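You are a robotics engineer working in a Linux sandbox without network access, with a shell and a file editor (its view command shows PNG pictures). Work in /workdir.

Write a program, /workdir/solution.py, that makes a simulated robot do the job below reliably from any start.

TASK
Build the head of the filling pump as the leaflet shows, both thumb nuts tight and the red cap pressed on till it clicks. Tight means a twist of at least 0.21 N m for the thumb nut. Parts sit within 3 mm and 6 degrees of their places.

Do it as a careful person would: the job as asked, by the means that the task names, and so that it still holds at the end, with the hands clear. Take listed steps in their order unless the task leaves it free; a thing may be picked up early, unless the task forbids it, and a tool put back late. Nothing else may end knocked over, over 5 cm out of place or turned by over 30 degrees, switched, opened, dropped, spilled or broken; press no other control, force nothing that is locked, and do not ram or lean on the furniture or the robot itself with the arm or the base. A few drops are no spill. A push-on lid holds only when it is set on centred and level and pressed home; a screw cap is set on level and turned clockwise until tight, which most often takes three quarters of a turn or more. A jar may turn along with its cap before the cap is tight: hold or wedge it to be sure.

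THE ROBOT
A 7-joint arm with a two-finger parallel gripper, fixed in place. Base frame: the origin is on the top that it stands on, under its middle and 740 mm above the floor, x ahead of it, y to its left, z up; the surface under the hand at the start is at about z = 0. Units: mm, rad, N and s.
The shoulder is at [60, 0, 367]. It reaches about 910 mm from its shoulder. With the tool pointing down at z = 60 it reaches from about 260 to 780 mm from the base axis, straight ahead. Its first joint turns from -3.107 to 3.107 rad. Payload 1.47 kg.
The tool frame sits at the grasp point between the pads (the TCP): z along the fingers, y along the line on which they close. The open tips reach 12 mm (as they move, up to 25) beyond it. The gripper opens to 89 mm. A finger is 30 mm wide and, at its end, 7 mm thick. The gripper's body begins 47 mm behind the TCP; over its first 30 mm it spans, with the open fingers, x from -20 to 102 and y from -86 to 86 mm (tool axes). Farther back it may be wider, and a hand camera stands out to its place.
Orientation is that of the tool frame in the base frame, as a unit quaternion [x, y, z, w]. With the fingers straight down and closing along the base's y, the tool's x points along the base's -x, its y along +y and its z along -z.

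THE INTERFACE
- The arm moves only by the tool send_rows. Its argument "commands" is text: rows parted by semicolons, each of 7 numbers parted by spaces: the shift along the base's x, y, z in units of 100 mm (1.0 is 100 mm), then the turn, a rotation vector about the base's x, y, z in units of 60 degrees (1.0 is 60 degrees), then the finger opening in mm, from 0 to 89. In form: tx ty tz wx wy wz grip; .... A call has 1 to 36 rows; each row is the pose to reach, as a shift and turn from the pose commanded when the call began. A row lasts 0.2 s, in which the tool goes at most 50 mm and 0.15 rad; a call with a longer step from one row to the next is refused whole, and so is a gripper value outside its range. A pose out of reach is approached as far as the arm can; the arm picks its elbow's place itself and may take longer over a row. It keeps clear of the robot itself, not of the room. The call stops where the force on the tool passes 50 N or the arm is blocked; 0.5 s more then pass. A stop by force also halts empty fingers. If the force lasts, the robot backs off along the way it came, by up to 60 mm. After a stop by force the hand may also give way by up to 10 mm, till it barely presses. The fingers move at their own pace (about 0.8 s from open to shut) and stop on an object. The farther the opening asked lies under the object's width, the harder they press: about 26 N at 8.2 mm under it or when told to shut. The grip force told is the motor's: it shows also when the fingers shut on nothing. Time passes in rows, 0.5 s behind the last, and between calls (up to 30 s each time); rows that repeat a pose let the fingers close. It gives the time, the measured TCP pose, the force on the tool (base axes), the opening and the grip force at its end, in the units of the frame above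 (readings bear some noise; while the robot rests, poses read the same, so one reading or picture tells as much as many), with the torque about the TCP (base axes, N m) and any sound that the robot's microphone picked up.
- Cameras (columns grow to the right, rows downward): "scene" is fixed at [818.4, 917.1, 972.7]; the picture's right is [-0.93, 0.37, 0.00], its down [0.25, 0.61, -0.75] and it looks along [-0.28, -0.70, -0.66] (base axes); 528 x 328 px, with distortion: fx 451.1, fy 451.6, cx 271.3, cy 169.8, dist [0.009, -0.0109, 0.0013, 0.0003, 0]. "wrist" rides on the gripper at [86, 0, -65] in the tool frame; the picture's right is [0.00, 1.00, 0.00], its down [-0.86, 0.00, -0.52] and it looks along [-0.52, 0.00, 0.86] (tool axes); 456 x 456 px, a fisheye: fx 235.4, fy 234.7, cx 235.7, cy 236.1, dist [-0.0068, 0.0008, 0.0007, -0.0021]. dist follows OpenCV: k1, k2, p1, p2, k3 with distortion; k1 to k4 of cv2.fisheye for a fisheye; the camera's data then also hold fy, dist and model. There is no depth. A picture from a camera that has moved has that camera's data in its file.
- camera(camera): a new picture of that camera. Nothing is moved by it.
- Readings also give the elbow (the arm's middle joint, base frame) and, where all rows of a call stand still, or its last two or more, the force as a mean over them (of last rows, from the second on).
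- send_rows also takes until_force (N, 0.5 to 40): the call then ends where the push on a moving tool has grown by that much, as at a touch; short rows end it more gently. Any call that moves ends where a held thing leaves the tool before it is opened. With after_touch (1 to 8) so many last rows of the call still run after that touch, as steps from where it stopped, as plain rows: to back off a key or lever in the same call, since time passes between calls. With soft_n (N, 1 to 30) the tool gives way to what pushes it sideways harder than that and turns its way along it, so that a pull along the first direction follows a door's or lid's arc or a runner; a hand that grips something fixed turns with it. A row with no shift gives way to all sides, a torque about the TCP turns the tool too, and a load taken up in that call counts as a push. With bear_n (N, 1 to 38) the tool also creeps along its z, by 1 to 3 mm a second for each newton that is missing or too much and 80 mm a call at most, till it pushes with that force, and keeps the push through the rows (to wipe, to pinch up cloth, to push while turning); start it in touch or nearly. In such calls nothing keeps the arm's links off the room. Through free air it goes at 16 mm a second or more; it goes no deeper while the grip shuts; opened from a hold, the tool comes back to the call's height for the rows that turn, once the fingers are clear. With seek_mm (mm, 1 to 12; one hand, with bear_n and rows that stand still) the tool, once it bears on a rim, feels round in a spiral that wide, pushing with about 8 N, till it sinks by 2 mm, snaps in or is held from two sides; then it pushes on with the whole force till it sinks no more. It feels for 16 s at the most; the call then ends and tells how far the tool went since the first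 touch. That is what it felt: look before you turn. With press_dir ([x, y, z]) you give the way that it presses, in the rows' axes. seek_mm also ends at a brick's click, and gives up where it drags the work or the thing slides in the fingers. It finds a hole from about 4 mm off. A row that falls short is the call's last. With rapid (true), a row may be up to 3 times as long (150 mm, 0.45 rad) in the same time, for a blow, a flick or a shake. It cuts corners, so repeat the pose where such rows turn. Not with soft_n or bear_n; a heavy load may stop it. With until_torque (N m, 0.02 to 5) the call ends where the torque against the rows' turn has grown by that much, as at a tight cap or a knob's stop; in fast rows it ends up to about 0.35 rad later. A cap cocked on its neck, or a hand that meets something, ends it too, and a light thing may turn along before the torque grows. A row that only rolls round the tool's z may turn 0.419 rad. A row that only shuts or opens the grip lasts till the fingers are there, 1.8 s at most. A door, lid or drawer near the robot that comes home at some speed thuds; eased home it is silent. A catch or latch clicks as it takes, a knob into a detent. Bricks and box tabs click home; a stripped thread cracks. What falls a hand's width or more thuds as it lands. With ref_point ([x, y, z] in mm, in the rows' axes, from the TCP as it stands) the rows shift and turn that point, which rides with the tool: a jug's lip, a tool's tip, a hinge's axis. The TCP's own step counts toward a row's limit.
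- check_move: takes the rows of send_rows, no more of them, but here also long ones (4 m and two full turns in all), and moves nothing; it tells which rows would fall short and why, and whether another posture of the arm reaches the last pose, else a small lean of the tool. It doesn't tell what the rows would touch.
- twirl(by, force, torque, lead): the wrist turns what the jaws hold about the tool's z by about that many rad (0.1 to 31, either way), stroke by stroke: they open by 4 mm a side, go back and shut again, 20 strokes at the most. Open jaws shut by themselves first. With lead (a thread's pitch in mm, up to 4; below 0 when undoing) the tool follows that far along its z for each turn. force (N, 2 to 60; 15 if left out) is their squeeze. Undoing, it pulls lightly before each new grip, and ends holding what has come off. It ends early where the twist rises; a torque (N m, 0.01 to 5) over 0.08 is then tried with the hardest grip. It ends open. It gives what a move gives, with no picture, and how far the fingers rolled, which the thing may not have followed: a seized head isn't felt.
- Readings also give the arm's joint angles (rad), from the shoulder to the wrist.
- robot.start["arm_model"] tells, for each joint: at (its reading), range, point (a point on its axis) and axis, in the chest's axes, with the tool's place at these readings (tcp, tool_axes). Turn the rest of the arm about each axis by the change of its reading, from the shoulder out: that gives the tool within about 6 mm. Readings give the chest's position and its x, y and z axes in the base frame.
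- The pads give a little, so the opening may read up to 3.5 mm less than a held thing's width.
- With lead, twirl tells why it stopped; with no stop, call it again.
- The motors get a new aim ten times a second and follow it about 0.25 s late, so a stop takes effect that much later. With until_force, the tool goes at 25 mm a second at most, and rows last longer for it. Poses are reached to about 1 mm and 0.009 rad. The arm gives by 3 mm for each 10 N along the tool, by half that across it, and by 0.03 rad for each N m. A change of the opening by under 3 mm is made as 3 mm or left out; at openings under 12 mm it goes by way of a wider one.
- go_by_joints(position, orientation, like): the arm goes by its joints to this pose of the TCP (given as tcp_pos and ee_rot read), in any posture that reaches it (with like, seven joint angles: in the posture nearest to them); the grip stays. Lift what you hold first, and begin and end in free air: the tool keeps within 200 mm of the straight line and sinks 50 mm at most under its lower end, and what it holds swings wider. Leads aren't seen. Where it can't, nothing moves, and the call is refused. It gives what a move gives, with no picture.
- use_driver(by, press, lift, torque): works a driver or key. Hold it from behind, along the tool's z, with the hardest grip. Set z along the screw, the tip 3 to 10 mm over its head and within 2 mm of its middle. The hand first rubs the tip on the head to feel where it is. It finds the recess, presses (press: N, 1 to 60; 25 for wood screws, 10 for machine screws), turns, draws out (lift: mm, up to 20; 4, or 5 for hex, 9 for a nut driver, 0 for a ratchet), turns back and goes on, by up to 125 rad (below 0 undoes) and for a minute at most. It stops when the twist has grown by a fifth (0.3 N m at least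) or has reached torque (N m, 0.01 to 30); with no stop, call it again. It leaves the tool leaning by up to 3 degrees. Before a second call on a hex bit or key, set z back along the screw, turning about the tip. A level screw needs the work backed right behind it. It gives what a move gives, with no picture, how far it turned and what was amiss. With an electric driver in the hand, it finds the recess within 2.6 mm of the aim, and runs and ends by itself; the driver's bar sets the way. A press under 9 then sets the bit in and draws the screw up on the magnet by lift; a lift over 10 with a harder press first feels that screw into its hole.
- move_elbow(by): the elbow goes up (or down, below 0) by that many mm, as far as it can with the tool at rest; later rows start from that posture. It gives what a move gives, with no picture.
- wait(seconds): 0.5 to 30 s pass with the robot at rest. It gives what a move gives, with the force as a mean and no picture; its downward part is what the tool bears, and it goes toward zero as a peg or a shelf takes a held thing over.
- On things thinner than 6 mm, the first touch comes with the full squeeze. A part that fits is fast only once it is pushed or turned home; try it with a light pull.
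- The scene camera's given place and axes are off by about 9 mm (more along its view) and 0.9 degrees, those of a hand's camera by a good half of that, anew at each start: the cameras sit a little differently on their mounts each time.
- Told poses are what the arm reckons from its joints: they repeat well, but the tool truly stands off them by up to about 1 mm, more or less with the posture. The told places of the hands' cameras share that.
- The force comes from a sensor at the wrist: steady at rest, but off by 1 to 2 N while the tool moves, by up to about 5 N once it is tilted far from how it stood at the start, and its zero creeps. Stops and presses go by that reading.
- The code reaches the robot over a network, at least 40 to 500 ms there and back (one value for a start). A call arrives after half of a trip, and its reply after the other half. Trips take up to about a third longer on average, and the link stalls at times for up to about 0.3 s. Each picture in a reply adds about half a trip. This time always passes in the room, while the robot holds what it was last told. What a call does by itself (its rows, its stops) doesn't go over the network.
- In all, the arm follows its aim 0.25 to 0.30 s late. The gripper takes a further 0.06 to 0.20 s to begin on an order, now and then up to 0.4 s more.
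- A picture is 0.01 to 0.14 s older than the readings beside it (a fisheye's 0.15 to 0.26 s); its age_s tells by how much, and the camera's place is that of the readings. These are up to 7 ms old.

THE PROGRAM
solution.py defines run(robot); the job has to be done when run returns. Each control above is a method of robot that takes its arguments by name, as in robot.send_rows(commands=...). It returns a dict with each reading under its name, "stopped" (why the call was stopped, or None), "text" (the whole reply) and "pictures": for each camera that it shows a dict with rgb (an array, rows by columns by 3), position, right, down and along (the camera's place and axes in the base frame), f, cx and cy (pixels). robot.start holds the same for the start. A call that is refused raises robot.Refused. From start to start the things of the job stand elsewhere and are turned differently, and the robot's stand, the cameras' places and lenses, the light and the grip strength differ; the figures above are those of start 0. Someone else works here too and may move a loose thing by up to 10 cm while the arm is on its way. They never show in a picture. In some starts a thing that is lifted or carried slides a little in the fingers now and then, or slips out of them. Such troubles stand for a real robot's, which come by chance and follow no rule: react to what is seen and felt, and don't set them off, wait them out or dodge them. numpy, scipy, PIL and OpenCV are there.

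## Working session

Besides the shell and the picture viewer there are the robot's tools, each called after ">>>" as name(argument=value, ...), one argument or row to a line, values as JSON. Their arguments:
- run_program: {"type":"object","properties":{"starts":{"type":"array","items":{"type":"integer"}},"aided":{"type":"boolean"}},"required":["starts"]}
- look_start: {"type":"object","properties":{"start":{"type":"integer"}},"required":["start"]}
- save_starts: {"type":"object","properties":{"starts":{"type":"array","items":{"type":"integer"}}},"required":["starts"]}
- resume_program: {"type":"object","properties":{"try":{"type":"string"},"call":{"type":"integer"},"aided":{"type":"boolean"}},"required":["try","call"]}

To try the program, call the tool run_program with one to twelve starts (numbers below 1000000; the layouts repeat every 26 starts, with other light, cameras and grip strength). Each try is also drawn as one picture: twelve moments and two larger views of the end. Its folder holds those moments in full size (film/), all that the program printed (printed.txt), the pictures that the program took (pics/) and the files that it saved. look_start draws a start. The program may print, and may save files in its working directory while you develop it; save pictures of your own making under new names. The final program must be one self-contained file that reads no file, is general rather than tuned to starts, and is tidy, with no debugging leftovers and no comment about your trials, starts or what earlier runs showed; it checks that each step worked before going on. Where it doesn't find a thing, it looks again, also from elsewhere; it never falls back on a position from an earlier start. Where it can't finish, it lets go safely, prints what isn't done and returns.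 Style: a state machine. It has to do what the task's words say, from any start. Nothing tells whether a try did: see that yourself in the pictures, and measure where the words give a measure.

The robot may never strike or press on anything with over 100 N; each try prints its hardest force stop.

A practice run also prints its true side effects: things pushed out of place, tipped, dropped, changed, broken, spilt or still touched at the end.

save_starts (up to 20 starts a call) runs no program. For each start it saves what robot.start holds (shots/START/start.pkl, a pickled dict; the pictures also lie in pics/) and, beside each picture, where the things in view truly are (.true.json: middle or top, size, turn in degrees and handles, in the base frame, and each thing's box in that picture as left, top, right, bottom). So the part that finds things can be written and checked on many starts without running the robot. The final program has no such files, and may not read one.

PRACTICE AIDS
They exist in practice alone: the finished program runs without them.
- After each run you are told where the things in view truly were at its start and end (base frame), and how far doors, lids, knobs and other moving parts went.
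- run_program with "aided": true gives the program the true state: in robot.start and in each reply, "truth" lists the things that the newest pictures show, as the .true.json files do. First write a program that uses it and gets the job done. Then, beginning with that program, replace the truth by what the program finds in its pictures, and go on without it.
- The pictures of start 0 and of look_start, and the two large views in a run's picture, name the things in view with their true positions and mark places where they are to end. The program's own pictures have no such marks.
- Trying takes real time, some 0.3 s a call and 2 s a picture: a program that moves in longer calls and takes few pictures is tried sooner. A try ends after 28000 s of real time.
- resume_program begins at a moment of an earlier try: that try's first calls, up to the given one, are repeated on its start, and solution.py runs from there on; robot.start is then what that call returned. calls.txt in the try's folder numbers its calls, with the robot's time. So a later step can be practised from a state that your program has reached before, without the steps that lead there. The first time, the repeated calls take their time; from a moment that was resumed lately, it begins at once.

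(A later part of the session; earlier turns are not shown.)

```bash
cd /workdir; cat src/30_kinematics.py src/40_arm.py src/50_planner.py
```

```text
# ---------------------------------------------------------------- the arm's chain

SHOULDER = np.array([60.0, 0.0, 367.0])
UPPER_ARM = np.array([52.5, 0.0, 293.0])
FOREARM = np.array([-77.5, 0.0, 342.5])
WRIST = np.array([-76.0, 0.0, 247.0])


def about(axis, angles):
    cross = np.cross(np.eye(3), np.eye(3)[axis])
    return np.eye(3) + np.multiply.outer(np.sin(angles), cross) + np.multiply.outer(1 - np.cos(angles), cross @ cross)


def chain(q):
    """Elbow, wrist and tool frame at these joint angles."""
    upper = about(2, q[0]) @ about(1, q[1]) @ about(2, q[2])
    fore = upper @ about(1, q[3])
    hand = fore @ about(2, q[4]) @ about(1, q[5])
    elbow = SHOULDER + upper @ UPPER_ARM
    wrist = elbow + fore @ FOREARM
    return elbow, wrist, Pose(wrist + hand @ WRIST, hand @ about(2, q[6] + np.pi))


def postures(tool, limits):
    """Sets of joint angles that give this tool frame with the wrist not rolled over, sampled along the last joint."""
    q7 = np.linspace(*limits[6], 360)
    hand = tool.R @ about(2, -q7 - np.pi)
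    reach = tool.p - hand @ WRIST - SHOULDER
    a, b = np.linalg.norm(UPPER_ARM), np.linalg.norm(FOREARM)
    bend = ((reach ** 2).sum(1) - a * a - b * b) / (2 * a * b)
    q4 = np.arccos(np.clip(bend, -1, 1)) + np.arctan2(*UPPER_ARM[::2]) - np.arctan2(*FOREARM[::2])
    in_fore = about(1, -q4) @ UPPER_ARM + FOREARM
    in_hand = np.einsum("nij,ni->nj", hand, reach)
    sine = -in_hand[:, 1] / np.minimum(in_fore[:, 0], -1e-6)
    q5 = np.arcsin(np.clip(sine, -1, 1))
    q6 = wrap(np.arctan2(in_fore[:, 0] * np.cos(q5), in_fore[:, 2]) - np.arctan2(in_hand[:, 0], in_hand[:, 2]))
    upper = hand @ about(1, -q6) @ about(2, -q5) @ about(1, -q4)
    q1, q3 = np.arctan2(upper[:, 1, 2], upper[:, 0, 2]), np.arctan2(upper[:, 2, 1], -upper[:, 2, 0])
    q2 = np.arccos(np.clip(upper[:, 2, 2], -1, 1))
    real = (np.abs(bend) < 1) & (np.abs(sine) < 0.97)
    q = np.concatenate([np.stack([q1, q2, q3, q4, q5, q6, q7], 1)[real],
                        np.stack([wrap(q1 + np.pi), -q2, wrap(q3 + np.pi), q4, q5, q6, q7], 1)[real]])
    return q[((q >= limits[:, 0]) & (q <= limits[:, 1])).all(1)]


def strain(q, limits):
    """How awkward postures are: elbow swung out, wrist rolled over, joints near their ends."""
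    room = np.minimum(q - limits[:, 0], limits[:, 1] - q)
    swing = np.abs(np.sin(q[:, 2]) * np.sin(q[:, 1]))
    return (0.25 * q[:, 2] ** 2 + 1.5 * swing ** 2 + 0.3 * q[:, 4] ** 2 + 0.03 * q[:, 6] ** 2
            + 25 * (np.maximum(0.3 - room, 0) ** 2).sum(1))


def best_posture(tool, limits, like=None):
    """The easiest joint angles for a tool frame (kept near `like`) and their strain; None if out of reach."""
    q = postures(tool, limits)
    if not len(q):
        return None, np.inf
    effort = strain(q, limits)
    best = np.argmin(effort if like is None else 0.3 * effort + ((q - like) ** 2).sum(1))
    return q[best], effort[best]


def hand_frame(position, heading, tilt=0.0):
    """Fingers down, the camera looking along `heading`; tilt leans the fingers that way too."""
    return Pose(position, about(2, heading) @ about(1, np.pi - tilt))
# ---------------------------------------------------------------- the controls

class Stuck(Exception):
    """A move could not be planned or did not get where it should."""


def between(a, b, share):
    twist = Rotation.from_matrix(b.R @ a.R.T).as_rotvec()
    return Pose(a.p + share * (b.p - a.p), turn(share * twist) @ a.R)


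class Arm:
    """The robot's controls in terms of frames, and its latest readings."""

    def __init__(self, robot):
        self.robot = robot
        self.limits = np.array(robot.start["arm_model"]["range"])
        self.mount = np.zeros(6)
        self.note(robot.start)
        self.opening = self.gap
        self.first_view = View(robot.start["pictures"]["wrist"], self.tool, self.gap, self.mount)
        self.camera = self.tool.inverse() @ self.first_view.told

    def note(self, reply):
        self.tool = Pose(reply["tcp_pos"], Rotation.from_quat(reply["ee_rot"]).as_matrix())
        self.gap, self.joints = reply["finger_gap"], np.array(reply["joint angles"])
        self.stopped, self.heard = reply["stopped"] or "", str(reply.get("heard") or "")
        return reply

    def look(self):
        return View(self.robot.camera(camera="wrist")["pictures"]["wrist"], self.tool, self.gap, self.mount)

    def send(self, frames, **options):
        rows = [[*(frame.p - self.tool.p) / 100,
                 *Rotation.from_matrix(frame.R @ self.tool.R.T).as_rotvec() * 3 / np.pi, self.opening]
                for frame in frames]
        self.note(self.robot.send_rows(commands="; ".join(" ".join(f"{v:.5f}" for v in row) for row in rows), **options))

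    def move(self, target, step=15.0, **options):
        """Goes straight to the target, by `step` mm a row. True unless it was stopped or fell short."""
        distance, angle = self.tool.apart(target)
        count = int(max(distance / step, angle / 0.06)) + 1
        frames = [between(self.tool, target, (i + 1) / count) for i in range(count)]
        for first in range(0, count, 36):
            self.send(frames[first:first + 36], **options)
            if self.stopped:
                return False
        return self.tool.apart(target)[0] < 4

    def trim(self, target):
        """Takes out what a move left between the tool and its target."""
        for _ in range(2):
            distance, angle = self.tool.apart(target)
            if distance > 0.3 or angle > 0.006:
                self.move(target, 3.0, until_force=8)

    def fingers(self, opening):
        self.opening = float(np.clip(opening, 0, 89))
        self.send([self.tool] * 2)

    def swing(self, joints):
        target = chain(joints)[2]
        self.note(self.robot.go_by_joints(position=target.p.tolist(), like=joints.tolist(),
                                          orientation=Rotation.from_matrix(target.R).as_quat().tolist()))
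        return not self.stopped and self.tool.apart(target)[0] < 8

    def twirl(self, **options):
        reply = self.note(self.robot.twirl(**options))
        self.opening = self.gap
        return reply["text"]
# ---------------------------------------------------------------- planning

LIFT = 95.0
TRAVEL_ROOM = 20.0
STEEPEST = 1.45

# A frame of the tool at a part. Its ways are lists of shifts from there out to free air: one for the open
# hand and one for the hand with the part in it. The joint angles are those at the end of the first.
Stance = collections.namedtuple("Stance", "cost tool open_way loaded_way joints")
Plan = collections.namedtuple("Plan", "cost grip pick")


def tilt_cost(tilt):
    return np.where(tilt < STEEPEST, 1.2 * tilt ** 2, np.inf)


def bearing(point):
    return np.arctan2(point[1] - SHOULDER[1], point[0] - SHOULDER[0])


def ring_frame(angle, radius=390.0, tilt=-0.3):
    """High over the table, with the camera on the outer side."""
    return hand_frame(SHOULDER * [1, 1, 0] + polar(radius, angle, 345), angle + np.pi, tilt)


def room_round(body, others, enough, way=()):
    """The free distance round a body, counted up to `enough`, where it is or all along a way."""
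    legs = [np.linspace(a, b, int(np.linalg.norm(b - a) / 14) + 2) for a, b in itertools.pairwise([0 * UP, *way])]
    for other in others:
        enough = body.clearance(other, enough, np.concatenate(legs or [[0 * UP]]))
        if enough < -3:
            break
    return enough


def lowest(body):
    return (body.shape.wire @ body.pose.R[2]).min() + body.pose.p[2]


class Planner:
    """Finds postures and ways that keep the hand, the arm and a load clear of these bodies."""

    def __init__(self, arm, bodies):
        self.arm, self.bodies, self.strains = arm, bodies, {}
        self.frees = functools.cache(self.way_frees)

    def arm_room(self, joints):
        elbow, wrist, _ = chain(joints)
        points = np.linspace(elbow, wrist, 10)
        return min(points[:, 2].min(), *(body.shape.nearest(body.pose.local(points), 90) for body in self.bodies)) - 50

    def effort(self, tool):
        """What it costs the arm to hold the tool so."""
        key, tilt = (*np.round(tool.p / 12), *np.round(tool.R[:, ::2].ravel() * 30)), np.pi - tool.lean
        if key not in self.strains:
            self.strains[key] = best_posture(tool, self.arm.limits)[1] if tilt < STEEPEST else np.inf
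        return tilt_cost(tilt) + 0.5 * self.strains[key]

    def way_frees(self, part, way):
        """Whether a part comes no nearer to anything on this way than it is now."""
        others = [body for body in self.bodies if part.clearance(body, 0.0) > -4]
        return room_round(part, others, 2.0, np.array(way)) > room_round(part, others, 2.0) - 0.5

    @staticmethod
    def ways(tool, rise, straight):
        yield [rise * UP]
        if not straight:
            for back in (-40 * tool.R[:, 2], -90 * tool.R[:, 2]):
                yield [back, back * [1, 1, 0] + rise * UP]
            for length, angle in itertools.product((15, 40, 90), spread(0, 2 * np.pi, 8)):
                yield [4 * UP, polar(length, angle, 4), polar(length, angle, rise)]

    def stance(self, tool, grip, part, rise, bound):
        """What it takes to work at this tool frame. With `part` given, that part is picked up there."""
        hand = Body(hand_at(round(grip.width + (PICK_ROOM if part else RELEASE_ROOM))), tool)
        closed = Body(hand_at(round(grip.width)), tool)
        headroom = lowest(closed)
        cost = self.effort(tool) + 0.4 * max(0, 4 - headroom)
        room = room_round(hand, self.bodies, 12.0) if cost < bound and headroom > 1.2 else 0
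        if room < 1.5:
            return None
        pinched = tool([(0, 0, fingertip(grip.width) + beyond) for beyond in (-8, 2)])
        hidden = np.any([body.hides(pinched, tool(self.arm.camera.p)) for body in self.bodies], axis=0)
        cost += 2 / room - 2 / 12 + 0.6 * hidden.mean()
        joints = best_posture(tool, self.arm.limits)[0]
        if cost >= bound or joints is None or self.arm_room(joints) < 0:
            return None

        def first_way(body, others, fits=lambda way: True):
            for way in filter(fits, self.ways(tool, rise, not part)):
                if room_round(body, others, 2.0, way) > 1.2:
                    end = best_posture(tool.shifted(way[-1]), self.arm.limits, joints)[0]
                    if (end is not None and np.abs(end - joints).max() < 0.9 and self.arm_room(end) > 0
                            and room_round(Body(body.shape, tool.shifted(way[-1])), self.bodies, 9.0) > 8):
                        return way, end
            return None, None

        way, end = first_way(hand, self.bodies + ([part] if part else []))
        loaded = way
        if way and part:
            loaded = first_way(closed, self.bodies, lambda way: self.frees(part, tuple(map(tuple, way))))[0]
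        return loaded and Stance(cost + 0.15 * (len(way) + len(loaded) - 2), tool, way, loaded, end)

    def best_stance(self, tools, grip, part, rise, bound=np.inf):
        best = None
        for tool in sorted(tools, key=self.effort):
            best = self.stance(tool, grip, part, rise, best.cost - 0.03 if best else bound) or best
        return best

    def put(self, grip, places, rise, bound=np.inf):
        return self.best_stance([place @ grip.tool for place in places], grip, None, rise, bound)

    def plan(self, part, places, rise, avoid):
        """The best grip by which the part can be picked up and also brought to one of the places."""
        kind, best, tried = part.kind, None, 0
        starts = [part.pose @ alike for alike in kind.alike]
        pointing = np.array([grip.tool.R[:, 2] for grip in kind.grips])
        floors = np.array([grip.cost for grip in kind.grips])
        for frames in (starts, places):
            downward = (-pointing @ np.array([frame.R[2] for frame in frames]).T).max(1)
            floors += tilt_cost(np.arccos(np.clip(downward, -1, 1)))
        for index in np.argsort(floors, kind="stable"):
            grip, bound = kind.grips[index], best.cost - 0.1 if best else 10.0
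            if floors[index] >= bound or best and tried > 40:
                break
            tools = [tool for tool in (start @ grip.tool for start in starts) if not shunned(tool, avoid)]
            pick = self.best_stance(tools, grip, part, LIFT, bound - grip.cost)
            put = pick and self.put(grip, places, rise, bound - grip.cost - pick.cost)
            tried += bool(best)
            if put:
                best = Plan(grip.cost + pick.cost + put.cost, grip, pick)
        return best

    def route(self, goal, gap, load):
        """Postures to pass through, joint by joint, from the arm's present one to the goal."""
        start, limits = self.arm.joints, self.arm.limits

        def room(joints):
            tool = chain(joints)[2]
            pieces = [Body(hand_at(round(gap)), tool)] + ([Body(load.shape, tool @ load.pose)] if load else [])
            return min(self.arm_room(joints) + TRAVEL_ROOM,
                       *(min(room_round(piece, self.bodies, TRAVEL_ROOM), lowest(piece)) for piece in pieces))

        ends = [(chain(joints)[2].p, room(joints)) for joints in (start, goal)]

        def passable(a, b):
            for joints in np.linspace(a, b, int(np.abs(b - a).max() / 0.04) + 4)[1:-1]:
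                place = chain(joints)[2].p
                needed = min(free - 2 + 0.15 * np.linalg.norm(place - end) for end, free in ends)
                if room(joints) < min(needed, TRAVEL_ROOM - 1):
                    return False
            return True

        def raised(joints, height):
            tool = chain(joints)[2]
            return best_posture(tool.shifted(max(0, height - tool.p[2]) * UP), limits, joints)[0]

        def on_ring(joints, height):
            tool = chain(joints)[2]
            return best_posture(Pose(ring_frame(bearing(tool.p)).p * [1, 1, 0] + height * UP, tool.R), limits, joints)[0]

        routes = [[start, goal]]
        for height in (170, 230, 290, 360):
            firsts, lasts = ([detour(joints, height) for detour in (raised, on_ring)] for joints in (start, goal))
            routes += [[start, stop, goal] for stop in firsts + lasts]
            routes += [[start, first, last, goal] for first in firsts for last in lasts]
        for route in routes:
            if all(stop is not None for stop in route) and all(passable(a, b) for a, b in itertools.pairwise(route)):
                return [joints for a, b in itertools.pairwise(route) if np.abs(b - a).max() > 0.005
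                        for joints in np.linspace(a, b, int(np.abs(b - a)[:6].max() / 1.1) + 2)[1:]]
        raise Stuck("no clear way")

    def vantage(self, spot, distance, used):
        """Joint angles from which the camera looks down on the spot, from elsewhere than the eyes used so far."""
        around = spot + np.concatenate([polar(radius, spread(0, 2 * np.pi, 8)) for radius in (15, 50, 100)])
        choices = []
        for heading, tilt in itertools.product(spread(0, 2 * np.pi, 12), (-0.3, 0.0, 0.35, 0.7)):
            frame = hand_frame((0, 0, 0), heading, tilt)
            camera = frame @ self.arm.camera
            ray = camera.R @ unit([0, -0.25, 1])
            eye = spot - distance * ray
            tool = frame.shifted(eye - camera.p)
            joints, effort = best_posture(tool, self.arm.limits)
            if joints is not None:
                hidden = np.any([body.hides(around, eye) for body in self.bodies], axis=0).mean()
                again = sum(np.exp(-np.linalg.norm(eye - other) / 120) for other in used)
                choices.append((0.5 * effort + 2 * (1 + ray[2]) + 3 * hidden + 3 * again, tool, joints))
        for _, tool, joints in sorted(choices, key=lambda choice: choice[0]):
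            if room_round(Body(hand_at(89), tool), self.bodies, 30.0) > 25 and self.arm_room(joints) > 10:
                return joints
        return None


def shunned(tool, avoid):
    return any(distance < 25 and angle < 0.45 for distance, angle in map(tool.apart, avoid))
```

```bash
cd /workdir; cat src/60_assembly.py
```

```text
# ---------------------------------------------------------------- the job

FOUND = 0.33
GONE = 0.22
ARRIVAL = 180.0
NUT_TORQUE = 0.3
NUT_PITCH = 1.25
PATIENCE = 5
NUDGES = [(0, 0, 0), (-1.4, 0, 0), (1.4, 0, 0), (0, 1.2, 0), (0, -1.2, 0), (-2.8, 0, 0), (2.8, 0, 0), (-4.2, 0, 0), (4.2, 0, 0)]


class Table:
    """What is known to stand where."""

    def __init__(self):
        self.housing = None
        self.fixed, self.loose, self.fitted = [Body(STAND)], [], []
        self.hints, self.pins_in_block = [], len(PIN_HOLES)

    def bodies(self, *but):
        return [body for body in self.fixed + self.loose + self.fitted if body not in but]

    def of_kind(self, kind):
        return [part for part in self.loose if part.kind is kind]

    def missing(self, kind):
        needed = 1 if kind is BLOCK_KIND else sum(step.kind is kind for step in STEPS[len(self.fitted):])
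        if kind is PIN_KIND and not self.of_kind(BLOCK_KIND):
            needed -= self.pins_in_block
        return needed - len(self.of_kind(kind))

    def pins_of(self, block):
        return [pin for pin in self.of_kind(PIN_KIND) if block.kind is BLOCK_KIND and block.distance(pin.middle) < 12]

    def in_block(self, part):
        return any(part in self.pins_of(block) for block in self.of_kind(BLOCK_KIND))

    def add(self, part, views):
        self.loose.append(part)
        self.hints = [(kind, spot) for kind, spot in self.hints if kind is not part.kind or self.missing(kind)]
        if part.kind is BLOCK_KIND:
            pins = [Part(PIN_KIND, part.pose @ Pose((x, 0, PIN_FOOT))) for x in PIN_HOLES]
            self.loose += sorted(pins, key=lambda pin: -support(pin, views, [part])[0])[:self.pins_in_block]

    def forget(self, part):
        self.loose = [other for other in self.loose if other is not part and other not in self.pins_of(part)]
        self.hints.insert(0, (part.kind, part.middle))

    def shift(self, part, pose):
        for moved in self.pins_of(part) + [part]:
            moved.pose = pose @ part.pose.inverse() @ moved.pose

    def take_stock(self, views, centre, reach, cell, tumbled):
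        """Adds the missing parts that the views show around the centre."""
        chart, found = Chart(views, centre, reach, cell, self.fixed), []
        for kind in KINDS:
            for rest in kind.rests[:None if tumbled else 1] if self.missing(kind) > 0 else []:
                found += search(kind, Pose(R=self.housing.pose.R) @ rest, chart, self.bodies(), self.missing(kind) + 4)
        for certainty, part in sorted(found, key=lambda pair: -pair[0]):
            if self.missing(part.kind) > 0 and all(part.clearance(body, 1.0) > -2.5 for body in self.bodies()):
                if certainty > FOUND:
                    self.add(part, views)
                elif certainty > GONE and len(views) > 1:
                    self.hints.append((part.kind, part.middle))

    def follow(self, part, view):
        """Fits a loose part to a near view anew. False if it is not there, None if the view cannot tell."""
        if self.in_block(part):
            part = self.of_kind(BLOCK_KIND)[0]
        others = self.bodies(part)
        whole = len(part.shape.edges(part.pose.local(view.pose.p)))
        if np.linalg.norm(view.pose.p - part.middle) > 380 or len(view.outline(part, others)) < 0.4 * whole:
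            return None
        there = Part(part.kind, fit_on_level(part.shape, part.pose, [view], others, reaches=(6, 4, 3, 2, 1.5, 1.5)))
        if belief(there, [view], others) < GONE:
            self.forget(part)
            return False
        self.shift(part, there.pose)
        return True

    def review(self, view):
        """Follows all loose parts in a view, and looks for those that have left their places. True if none has."""
        gone = [part for part in list(self.loose)
                if part in self.loose and not self.in_block(part) and self.follow(part, view) is False]
        for part in gone:
            self.take_stock([view], part.middle, 160, 1.5, False)
        return not gone

    def free_spots(self, part):
        """Open places on the table, among the things that stand on it and within easy reach."""
        bodies = self.bodies(part)
        corners = [body.middle[:2] for body in self.loose] + list(self.housing.pose(CASE_CORNERS)[:, :2])
        hull = cv2.convexHull(np.array(corners, np.float32))
        spots = np.array([SHOULDER * [1, 1, 0] + polar(radius, angle)
                          for radius in range(300, 601, 25) for angle in np.arange(-1.7, 1.7, 0.06)])
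        spots = spots[[cv2.pointPolygonTest(hull, spot[:2].tolist(), False) > 0 for spot in spots]]
        room = np.min([body.distance(spots + z * UP) for body in bodies for z in (10, 80)], axis=0)
        merit = np.minimum(room - part.shape.radius, 110) - 0.06 * np.linalg.norm(spots - part.middle, axis=1)
        return spots[[i for i in np.argsort(-merit) if room[i] > part.shape.radius + 15][:12:6]]


class Assembly:
    """The state machine: each state does one thing, checks it, and returns the next state."""

    def __init__(self, robot):
        self.arm, self.table, self.refused = Arm(robot), Table(), robot.Refused
        self.views = [self.arm.first_view]
        self.part = self.plan = self.hold = self.goal = None
        self.way_back, self.avoid, self.setbacks, self.undone = [], [], 0, []

    def run(self):
        state = self.survey
        while state:
            try:
                state = state()
            except (Stuck, self.refused) as trouble:
                state = None if state == self.give_up else self.setback(str(trouble), self.recover)
        left = self.undone + [f"{step.kind.name} not fitted" for step in STEPS[len(self.table.fitted):]]
        print("Not done: " + "; ".join(left) if left else "The pump head is built.")

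    # Helpers of the states

    @property
    def step(self):
        return STEPS[len(self.table.fitted)]

    def setback(self, reason, state):
        print("Setback:", reason)
        self.setbacks += 1
        return state if self.setbacks <= PATIENCE else self.give_up

    def planner(self):
        return Planner(self.arm, self.table.bodies())

    def holding(self):
        return self.hold is not None and self.arm.gap > self.plan.grip.width - 4.5

    def travel(self, joints):
        """Goes to a posture through free air. False if the held part is lost on the way."""
        if joints is None:
            raise Stuck("out of reach")
        load = self.hold and Body(self.part.shape, self.hold)
        for stop in self.planner().route(joints, self.arm.gap, load):
            arrived = self.arm.swing(stop)
            if load and not self.holding():
                return False
            if not arrived:
                raise Stuck("the arm stopped on its way: " + self.arm.stopped)
        return True

    def look_from(self, tool):
        self.travel(best_posture(tool, self.arm.limits)[0])
        return self.arm.look()

    def back_out(self):
        """Leaves by the way the hand came."""
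        while self.way_back:
            frame = self.way_back.pop(0)
            if frame.p[2] > self.arm.tool.p[2] - 3:
                self.arm.move(frame, 10.0, **({"until_force": 10} if self.way_back else {}))

    def descend(self, way):
        """Goes in along a way, gently. False if something is in it."""
        self.way_back = [way[-1]]
        for frame in way[:0:-1]:
            if not self.arm.move(frame, 5.0, until_force=6):
                return False
            self.way_back.insert(0, frame)
        return self.arm.move(way[0], 5.0, until_force=6) or self.arm.tool.apart(way[0])[0] < 2

    def goals(self, part):
        """Where a part may be brought, best first: its seat, else a free spot on which it lies better."""
        seat = self.table.housing.pose @ self.step.seat
        yield [seat @ alike for alike in part.kind.alike], ARRIVAL - seat.p[2], self.insert
        for rest in part.kind.rests[:2]:
            yield ([Pose.flat(*spot, yaw) @ rest @ alike for spot in self.table.free_spots(part)
                    for yaw in spread(0, 2 * np.pi, 12) for alike in part.kind.alike[::len(part.kind.spins)]],
                   LIFT, self.set_down)

    def check_hold(self):
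        self.hold, _ = fit_in_hand(self.part.kind, self.hold, self.arm.look(), self.table.bodies())

    def aim(self, height):
        """The tool's frame that has the held part this high over its goal."""
        return (self.goal @ self.hold.inverse()).shifted(height * UP)

    def height(self):
        return (self.arm.tool @ self.hold).p[2] - self.goal.p[2]

    def sink(self, depth, pace):
        """Pushes the held part down to this height over its goal for as long as it gives. True if it got there."""
        depth, before = max(depth, self.step.rest), np.inf
        while self.holding() and depth + 0.8 < self.height() < before - 0.25:
            before = self.height()
            self.arm.move(self.arm.tool.shifted((depth - before) * UP), pace, until_force=6, soft_n=2)
        return self.height() < depth + 1.5

    def let_go(self, rise):
        self.hold = None
        self.arm.fingers(self.plan.grip.width + RELEASE_ROOM)
        self.way_back = [self.arm.tool.shifted(rise * UP)]
        self.back_out()

    # The states

    def survey(self):
        side = -1 if bearing(self.arm.tool.p) > 0 else 1
        for angles, tilt in (([-80, -40, 0, 40, 80], -0.3), ([60, 20, -20, -60], -0.1)):
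            self.views += [self.look_from(ring_frame(side * angle, tilt=tilt)) for angle in np.radians(angles)]
            self.table.housing = find_housing(self.views, (300, 0), 560, 4.0)
            if self.table.housing:
                return self.measure
        return self.give_up

    def measure(self):
        table, housing = self.table, self.table.housing
        leaflet = find_leaflet(self.views, housing)
        table.fixed = [Body(STAND), housing, Body(BACKDROP, housing.pose)] + ([leaflet] if leaflet else [])
        near = [self.look_from(hand_frame(housing.pose.p + z * UP, bearing(housing.pose.p) + heading))
                for heading, z in zip(spread(0, 2 * np.pi, 4), (225, 255, 225, 255))]
        housing.pose, self.arm.mount[:] = calibrate(housing, near)
        if min(support(housing, [view], [])[0] for view in near) < 0.4:
            return self.setback("the housing is not clearly seen", self.survey)
        self.views += near
        if leaflet:
            leaflet.pose = fit_on_level(LEAFLET, leaflet.pose, self.views, [housing])
        table.take_stock(self.views, (250, 0), 800, 2.0, False)
        return self.choose

    def choose(self):
        if len(self.table.fitted) == len(STEPS):
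            return self.finish
        parts = self.table.of_kind(self.step.kind)
        if not parts:
            return self.seek
        parts.sort(key=lambda part: -min(part.clearance(body, 60.0) for body in self.table.bodies(part)))
        planner = self.planner()
        for goals, part in zip(zip(*[self.goals(part) for part in parts]), itertools.repeat(parts)):
            for (places, rise, _), part in zip(goals, parts):
                self.plan = places and planner.plan(part, places, rise, self.avoid)
                if self.plan:
                    self.part, part.pose = part, self.plan.pick.way[0] @ self.plan.grip.tool.inverse()
                    return self.approach
        self.table.forget(parts[0])
        self.avoid = []
        return self.setback(f"no way to take the {self.step.kind.name}", self.seek)

    def outlooks(self, kind):
        """Postures to look for a part from: at the hints from several sides, then all round."""
        for spot in [spot for hinted, spot in self.table.hints if hinted is kind][:3]:
            used = []
            for distance in (290, 330):
                yield self.planner().vantage(spot * [1, 1, 0], distance, 89, used), spot, 220
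                used.append(self.arm.tool(self.arm.camera.p))
        for tilt, radius, angles in ((0.0, 380, range(-120, 121, 30)), (-0.7, 620, range(100, -101, -25))):
            for angle in np.radians(angles):
                yield (best_posture(ring_frame(angle, tilt=tilt), self.arm.limits)[0],
                       SHOULDER + polar(radius, angle), 300)

    def seek(self):
        kind = self.step.kind
        sought = BLOCK_KIND if kind is PIN_KIND and self.table.pins_in_block else kind
        self.arm.fingers(89)
        for joints, spot, reach in self.outlooks(sought):
            try:
                self.travel(joints)
            except (Stuck, self.refused):
                continue
            view = self.arm.look()
            self.table.review(view)
            self.table.take_stock([view], spot, reach, 1.5, True)
            if self.table.of_kind(kind):
                return self.choose
        print(f"The {kind.name} is nowhere to be seen.")
        return self.give_up

    def approach(self):
        part, plan, planned = self.part, self.plan, self.part.pose
        self.arm.fingers(plan.grip.width + PICK_ROOM)
        self.avoid.append(plan.pick.way[0])
        self.travel(plan.pick.joints)
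        self.avoid.pop()
        steady = self.table.review(self.arm.look())
        distance, angle = part.pose.apart(planned)
        if not steady or distance > 3 or angle > 0.06:
            return self.setback("things are not where they were", self.choose)
        if self.descend([part.pose @ planned.inverse() @ frame for frame in plan.pick.way]):
            return self.grasp
        reason = self.arm.stopped
        self.back_out()
        self.avoid.append(plan.pick.way[0])
        self.table.forget(self.table.of_kind(BLOCK_KIND)[0] if self.table.in_block(part) else part)
        return self.setback("the hand did not get to the part: " + reason, self.choose)

    def grasp(self):
        part, grip = self.part, self.plan.grip
        if self.table.follow(part, self.arm.look()) is False:
            self.back_out()
            return self.setback(f"the {part.kind.name} has gone", self.choose)
        self.arm.trim(part.pose @ grip.tool)
        self.arm.fingers(grip.width - 10)
        self.table.pins_in_block -= self.table.in_block(part)
        if not -4 < self.arm.gap - grip.width < 2.5:
            self.arm.fingers(grip.width + PICK_ROOM)
            self.back_out()
            self.table.forget(part)
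            return self.setback(f"the fingers missed the {part.kind.name}", self.choose)
        self.table.loose.remove(part)
        self.hold = self.arm.tool.inverse() @ part.pose
        self.way_back = [frame.shifted(self.arm.tool.p - self.plan.pick.way[0].p) for frame in self.plan.pick.way[1:]]
        self.back_out()
        return self.carry

    def carry(self):
        if not self.holding():
            return self.lose
        self.check_hold()
        grip = Grip(self.hold.inverse(), self.plan.grip.width, 0)
        for places, rise, state in self.goals(self.part):
            put = self.planner().put(grip, places, rise)
            if put:
                self.goal = put.way[0] @ self.hold
                return state if self.travel(put.joints) else self.lose
        raise Stuck(f"nowhere to put the {self.part.kind.name}")

    def insert(self):
        step = self.step
        self.arm.move(self.aim(step.rim + 12), 10.0)
        if not self.holding():
            return self.lose
        self.check_hold()
        above = step.rim + 3
        for along, across, twist in NUDGES:
            closing = unit(self.arm.tool.R[:, 1] * [1, 1, 0])
            start = self.aim(above).shifted(along * np.cross(closing, UP) + across * closing)
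            self.arm.move(start, 3.0, until_force=6)
            self.arm.trim(start)
            if self.sink(step.rim - 4, 1.2) and self.sink(step.rest + 3, 2.5):
                self.sink(step.rest, 1.2)
            if not self.holding():
                return self.lose
            if self.height() < step.rest + 2:
                return self.press if step.kind is CAP_KIND else self.release
            above = max(step.rim, self.height()) + 3
            self.arm.move(self.arm.tool.shifted((above - self.height()) * UP), 3.0)
        return self.setback(f"the {step.kind.name} does not go in", self.recover)

    def press(self):
        self.arm.move(self.arm.tool.shifted((-self.height() - 12) * UP), 1.2, until_force=30)
        self.clicked = bool(self.arm.heard)
        return self.release

    def release(self):
        self.part.pose = self.goal
        self.let_go(max(50, ARRIVAL - self.arm.tool((0, 0, 25))[2]))
        return self.verify

    def verify(self):
        self.arm.look()
        kind = self.step.kind
        if kind is NUT_KIND:
            return self.tighten
        self.table.fitted.append(self.part)
        self.setbacks, self.avoid = 0, []
        return self.choose

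    def tighten(self):
        step, grip = self.step, Grip(hand_frame((0, 0, 4 + fingertip(28.5)), 0), 28.5 + 6, 0)
        seat = self.table.housing.pose @ step.seat
        put = self.planner().put(grip, [seat @ spin for spin in step.kind.spins], 50)
        self.arm.fingers(28.5 + PICK_ROOM)
        self.travel(put.joints)
        start = put.way[0].shifted(step.rest * UP)
        self.descend([start, put.way[-1]])
        self.arm.trim(start)
        for _ in range(5):
            if "torque asked" in self.arm.twirl(by=31, lead=NUT_PITCH, torque=NUT_TORQUE):
                break
        self.way_back = [self.arm.tool.shifted(50 * UP)]
        self.back_out()
        self.arm.look()
        self.table.fitted.append(self.part)
        self.setbacks, self.avoid = 0, []
        return self.choose

    def set_down(self):
        self.check_hold()
        self.arm.move(self.aim(8), 5.0, until_force=6)
        if not self.holding():
            return self.lose
        self.arm.move(self.aim(-1), 1.0, until_force=3)
        self.part.pose = self.goal
        self.let_go(LIFT)
        self.table.loose.append(self.part)
        return self.setback(f"the {self.part.kind.name} needs another grip", self.choose)

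    def lose(self):
        self.table.hints.insert(0, (self.part.kind, (self.arm.tool @ self.hold).p))
        self.hold = None
        self.way_back = [self.arm.tool.shifted(max(0, 200 - self.arm.tool.p[2]) * UP)]
        self.back_out()
        return self.setback(f"the {self.part.kind.name} slipped out", self.seek)

    def recover(self):
        self.back_out()
        if not self.table.housing:
            return self.survey
        return self.carry if self.hold else self.choose

    def finish(self):
        self.arm.move(self.arm.tool.shifted(60 * UP))
        self.arm.look()
        return None

    def give_up(self):
        return None


def run(robot):
    Assembly(robot).run()
```

```bash
cd /workdir; cat dev/hook.py dev/lib.py dev/t12.py dev/build.py dev/sb.sh dev/t15.py dev/t16.py; ls runs
```

```text
# ===== DEV HOOK
import pickle as _pk, time as _tm, traceback as _tb
_LOG=[]; _OUT=[]; _S={'a':None,'state':'','t':0,'calls':0}
def _p(*a):
    _OUT.append('%3d %4.0f '%(_S['calls'],_S['t'])+' '.join(str(x) for x in a))
print=_p
def _f(v,n=1): return '['+' '.join('%.*f'%(n,x) for x in np.ravel(v))+']'
def _pp(P): return (P.p.copy(),P.R.copy()) if P is not None else None
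class _R:
    def __init__(s,r): s.r=r; s.start=r.start; s.Refused=r.Refused
    def __getattr__(s,n):
        def call(**k):
            _S['calls']+=1
            try: rep=getattr(s.r,n)(**k)
            except s.r.Refused as e:
                _p('  REFUSED',n,str(e)[:300]); raise
            _S['t']=rep.get('time_s',_S['t']); a=_S['a']
            if n=='camera':
                p=dict(rep['pictures']['wrist']); p.update(tcp=a.arm.tool.p.tolist(),quat=Rotation.from_matrix(a.arm.tool.R).as_quat().tolist(),gap=a.arm.gap,truth=rep.get('truth'),
                    note=dict(state=_S['state'],mount=a.arm.mount.copy(),hold=_pp(a.hold),goal=_pp(a.goal),kind=a.part and a.part.kind.name,part=a.part and _pp(a.part.pose),housing=a.table.housing and _pp(a.table.housing.pose),
                    fixed=[_pp(b.pose) for b in a.table.fixed],loose=[(b.kind.name,_pp(b.pose)) for b in a.table.loose],fitted=[(b.kind.name,_pp(b.pose)) for b in a.table.fitted],call=_S['calls']))
                _LOG.append(p); _p('  pic',len(_LOG)-1)
            else:
                opt={x:y for x,y in k.items() if x not in('commands','position','orientation','like')}
                short='approached as far' in rep['text']
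                if rep['stopped'] or rep.get('heard') or short or n=='twirl' or 'soft_n' in k or 'bear_n' in k:
                    _p('  ',n,' '.join('%s=%s'%(x[:5],y) for x,y in opt.items()),_f(rep['tcp_pos']),'F',_f(rep['ft_force']),'T',_f(rep['torque'],3),'gap',rep['finger_gap'],rep['finger_force'],(rep['stopped'] or '')[:60 if 'force on the tool changed' not in (rep['stopped'] or '') else 18],rep.get('heard') or '','SHORT' if short else '',rep.get('fingers rolled',''))
                if n=='go_by_joints':
                    d=np.abs(np.array(rep['joint angles'])-k['like']).max()
                    if d>0.15: _p('   posture off',_f(k['like'],2),_f(rep['joint angles'],2))
            return rep
        return call
def _wrap(name):
    f=getattr(Assembly,name)
    def g(self):
        _S['state']=name; t0=_tm.process_time()
        _p('==',name,len(self.table.fitted),'tcp',_f(self.arm.tool.p,0))
        if name=='approach':
            pl=self.plan; w=pl.pick.way
            _p('  ',self.part.kind.name,_f(self.part.middle),'cost %.2f tilt %.0f'%(pl.cost,np.degrees(np.pi-w[0].lean)),'tips',_f(pl.grip.tool((0,0,fingertip(pl.grip.width)))),'w',pl.grip.width,'ways',len(w),'q',_f(pl.pick.joints,2))
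        if name in('release','press') and self.hold:
            P=self.arm.tool@self.hold; _p('   ended off goal (housing axes)',self.part.kind.name,_f(self.table.housing.pose.R.T@(P.p-self.goal.p),2),'ang %.1f'%np.degrees(P.apart(self.goal)[1]),'toolx',_f(self.table.housing.pose.R.T@self.arm.tool.R[:,0]))
        r=f(self)
        if name=='measure': _p('   housing',_f(self.table.housing.pose.p,2),'%.2f'%np.degrees(self.table.housing.pose.yaw),'mount',_f(self.arm.mount[:3],2),_f(self.arm.mount[3:]*1000)); _p('   loose',[(p.kind.name,_f(p.middle[:2],0)) for p in self.table.loose])
        if _tm.process_time()-t0>8: _p('   cpu %.0f'%(_tm.process_time()-t0))
        return r
    setattr(Assembly,name,g)
for _n in _STATES: _wrap(_n)
_fih=fit_in_hand
def fit_in_hand(kind,hold,view,*a):
    r=_fih(kind,hold,view,*a); h=r[0]; m=kind.shape.middle
    tr=[t for t in (_LOG[-1]['truth'] or []) if np.linalg.norm(np.array(t['centre'])-view.tool(h(m)))<40 and t['size'][2]<200]
    tr.sort(key=lambda t:np.linalg.norm(np.array(t['centre'])-view.tool(h(m))))
    _p('   hold',kind.name,'d',_f(h(m)-hold(m),2),_f(np.degrees(Rotation.from_matrix(h.R@hold.R.T).as_rotvec())),'b %.2f'%r[1],*[('true-est',_f(view.tool.local(t['centre'])-h(m)),'tilt',t['tilt']) for t in tr[:1]])
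    return r
_fol=Table.follow
def _follow(self,part,view):
    b=part.pose; r=_fol(self,part,view)
    if r is False or part is _S['a'].part: _p('   follow',part.kind.name,r,_f(part.pose.p-b.p),'b %.2f'%belief(part,[view],self.bodies(part)))
    return r
Table.follow=_follow
_add=Table.add
def _add2(self,part,views):
    _p('   add',part.kind.name,_f(part.middle,0),'zaxis',_f(part.pose.R[:,2]),'b %.2f'%belief(part,views,self.bodies())); _add(self,part,views)
Table.add=_add2
def run(robot):
    import builtins
    t0=_tm.time()
    try:
        a=Assembly(_R(robot)); _S['a']=a; a.run()
    except Exception:
        _p('CRASH',_tb.format_exc())
    finally:
        _pk.dump(_LOG,open('log.pkl','wb')); open('trace.txt','w').write('\n'.join(_OUT)+'\n')
        sb=[l[18:70] for l in _OUT if 'Setback' in l]
        builtins.print(_OUT[-1][-300:],'| real %.0f cpu %.0f'%(_tm.time()-t0,_tm.process_time()),'| setbacks',len(sb))
import sys,pickle,glob,time; sys.path.insert(0,'dev')
exec(compile(''.join(open(f).read()+'\n\n' for f in sorted(glob.glob('src/*.py'))),'solution','exec'))
from mont import mont
np.set_printoptions(precision=2,suppress=True,linewidth=160)
def load(run,mount=None):
    L=pickle.load(open(run+'/log.pkl','rb')); mount=np.zeros(6) if mount is None else mount; out=[]
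    for c in L:
        if c.get('model')!='fisheye': continue
        v=View(c,Pose(c['tcp'],Rotation.from_quat(c['quat']).as_matrix()),c['gap'],mount); v.truth=c.get('truth'); v.note=c.get('note'); out.append(v)
    return out
def truth(views):
    T={}
    for v in views:
        for t in v.truth or []: T[(t['name'],tuple(t['centre']))]=t
    return list(T.values())
def overlay(v,bodies,zoom=3,pad=14,others=(),crop=True,r=1):
    uv=np.concatenate([v.pixels(b.pose(v.outline(b,others)[:,0])) for b in bodies])
    if not len(uv): uv=np.concatenate([v.pixels(b.pose(b.shape.wire)) for b in bodies])
    lo=np.clip(uv.min(0)-pad,0,440).astype(int); hi=np.clip(uv.max(0)+pad,lo+8,456).astype(int)
    if not crop: lo=np.array([0,0]); hi=np.array([456,456])
    im=cv2.resize(v.rgb[lo[1]:hi[1],lo[0]:hi[0],::-1].astype(np.uint8),None,fx=zoom,fy=zoom,interpolation=cv2.INTER_CUBIC)
    for p in (uv-lo+0.5)*zoom-0.5: cv2.circle(im,(int(round(p[0])),int(round(p[1]))),r,(0,255,255),-1)
    return im
TSH={'roller pin':(PIN,0,4),'pump roller':(ROLLER,0,0),'rotor star':(STAR,6.5,0),'curved track':(TRACK,-22.5,0),'tube guide':(GUIDE,0,0),'pump cover':(COVER,0,0),'thumb nut':(NUT,0,0),'shaft cap':(CAP,0,0),'pin block':(PIN_BLOCK,0,0),'leaflet':(LEAFLET,0,0)}
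def tbody(t):
    sh,dy,z=TSH[t['name']]
    return Body(sh,Pose.flat(*t['centre'][:2],t['foot_top_z'][0],np.radians(t['yaw']))@Pose((0,dy,0)))
def scene(s):
    R=pickle.load(open('dev/h.pkl','rb'))[s]
    V=load(f'runs/011_start{s}',R[2].copy())
    return V,Body(HOUSING,Pose.flat(*R[0][:2],0,R[1])),Body(LEAFLET,Pose.flat(*R[3][:2],0,R[4]))
KN={k.name:k for k in KINDS}
class _Rb:
    class Refused(Exception): pass
    start=pickle.load(open('shots/0/start.pkl','rb'))
def restore(v,joints=None):
    n=v.note; a=Assembly(_Rb); t=a.table; a.arm.mount[:]=n['mount']; v.mount=a.arm.mount
    t.housing=Body(HOUSING,Pose(*n['housing'])); t.fixed=[Body(STAND),t.housing,Body(BACKDROP,t.housing.pose)]+[Body(LEAFLET,Pose(*p)) for p in n['fixed'][3:]]
    t.loose=[Part(KN[k],Pose(*p)) for k,p in n['loose']]; t.fitted=[Part(KN[k],Pose(*p)) for k,p in n['fitted']]
    a.arm.tool=v.tool; a.arm.gap=40; a.arm.joints=best_posture(v.tool,a.arm.limits)[0] if joints is None else np.array(joints)
    if n['kind']: a.part=Part(KN[n['kind']],Pose(*n['part']))
    a.hold=n['hold'] and Pose(*n['hold'])
    return a
TK={'roller pin':PIN_KIND,'pump roller':ROLLER_KIND,'rotor star':STAR_KIND,'curved track':TRACK_KIND,'tube guide':GUIDE_KIND,'pump cover':COVER_KIND,'thumb nut':NUT_KIND,'shaft cap':CAP_KIND,'pin block':BLOCK_KIND}
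def layouts():
    import os
    D=pickle.load(open('dev/layouts.pkl','rb')) if os.path.exists('dev/layouts.pkl') else {}
    for f in sorted(glob.glob('runs/*/log.pkl')):
        s=int(f.split('start')[1].split('/')[0]); run=f[:-8]
        if s%26 in D or int(f[5:8])<11: continue
        if f[5:8]=='011': V,H,Lf=scene(s); D[s%26]=((H.pose.p,H.pose.R),[(Lf.pose.p,Lf.pose.R)],truth(V)); continue
        V=load(run); n=[v for v in V if v.note['housing'] and v.note['state'] not in('survey','measure')]
        if n and V[0].truth: D[s%26]=(n[0].note['housing'],n[0].note['fixed'][3:],truth(V[:9]))
    pickle.dump(D,open('dev/layouts.pkl','wb')); return D
exec(open('dev/lib.py').read())
t0=time.time(); print({k.name:len(k.grips) for k in KINDS},time.time()-t0)
D=layouts(); arm=Arm(_Rb)
for s in eval(sys.argv[1]):
    if s not in D: continue
    h,lf,T=D[s]; H=Body(HOUSING,Pose(*h)); fixed=[Body(STAND),H,Body(BACKDROP,H.pose)]+[Body(LEAFLET,Pose(*p)) for p in lf]
    loose=[]
    for t in T:
        if t['name']=='leaflet': continue
        p=Part(TK[t['name']],tbody(t).pose)
        if not p.kind.folds: p.pose=Pose(p.pose.p,H.pose.R)
        if not any(o.kind is p.kind and o.pose.apart(p.pose)[0]<5 for o in loose): loose.append(p)
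    fitted=[]; line=''
    for st in STEPS:
        c=[p for p in loose if p.kind is st.kind]; seat=H.pose@st.seat
        if c:
            p=c[0]; t0=time.time(); loose.remove(p)
            pl=Planner(arm,fixed+loose+fitted)
            plan=pl.plan(p,[seat@a for a in st.kind.alike],180-st.seat.p[2],[]); dt=time.time()-t0
            if plan:
                g=plan.grip; k=plan.pick; tilt=np.degrees(np.pi-k.tool.lean)
                if plan.cost>2.2 or tilt>15 or dt>5 or len(k.open_way)+len(k.loaded_way)>2:
                    line+='\n   %s %s c%.1f t%d x%.0f z%.0f ways %d %d %.0fs q %s'%(st.kind.name,p.middle[:2].round(),plan.cost,tilt,g.tool.local((0,0,10))[0],g.tool((0,0,fingertip(g.width)))[2],len(k.open_way),len(k.loaded_way),dt,k.joints)
            else: line+='\n   %s %s NONE %.0fs'%(st.kind.name,p.middle[:2].round(),dt)
        fitted.append(Part(st.kind,seat))
    print(s,line,flush=True)
import glob,sys,re
s='\n\n'.join(open(f).read() for f in sorted(glob.glob('src/*.py')))
s=s.replace('Rotation\n\n\n\n','Rotation\n\n')
if 'dev' in sys.argv:
    body=s[s.index('    # The states'):]
    states=[n for n in re.findall(r'    def (\w+)\(self\):',body)]
    s+='\n_STATES=%r\n'%states+open('dev/hook.py').read()
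    for a in sys.argv[2:]: s+=open(a).read()
open('solution.py','w').write(s)
compile(s,'solution.py','exec'); print(len(s.splitlines()),'lines')
#!/bin/bash
# setbacks, refusals, slides of runs with a prefix
for d in runs/$1_start*; do echo "## $d $(tail -1 $d/trace.txt | cut -c1-60)"; grep -E "Setback|REFUSED|CRASH|cpu|nowhere|left the tool" $d/trace.txt | cut -c1-${2:-170} | awk '{k=substr($0,10,50); if(k!=p) print; p=k}'; done
exec(open('dev/lib.py').read())
run=sys.argv[1]; idx=eval(sys.argv[2])
L=pickle.load(open(run+'/log.pkl','rb'))
V=load(run)
ims=[]
for i in idx:
    v=V[i]; v.mount=v.note['mount']
    im=cv2.resize(v.rgb[150:456,90:390,::-1].astype(np.uint8),None,fx=1.6,fy=1.6,interpolation=cv2.INTER_CUBIC)
    ims.append(im)
mont(ims,'v/a.png',3,1.0)
exec(open('dev/lib.py').read())
KN={k.name:k for k in KINDS}
ims=[]
for a in sys.argv[1:]:
    run,i=a.split(':'); v=load('runs/'+run)[int(i)]; v.mount=v.note['mount']; n=v.note
    P=v.tool@Pose(*n['hold']) if n['hold'] else Pose(*n['part'])
    im=overlay(v,[Part(KN[n['kind']],P)],zoom=1,crop=False,r=0)
    ims.append(im)
mont(ims,'v/a.png',3,1.05)
002_start1
004_start20
005_start20
006_start24
007_start24
008_start20
009_start20
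010_start20
011_start26
011_start27
011_start28
011_start29
011_start30
011_start31
011_start32
011_start33
011_start34
011_start35
011_start36
011_start37
012_start33
012_start46
013_start52
013_start53
013_start54
013_start55
013_start56
013_start57
013_start58
013_start60
013_start66
013_start67
013_start72
013_start76
014_start53
014_start56
014_start57
```

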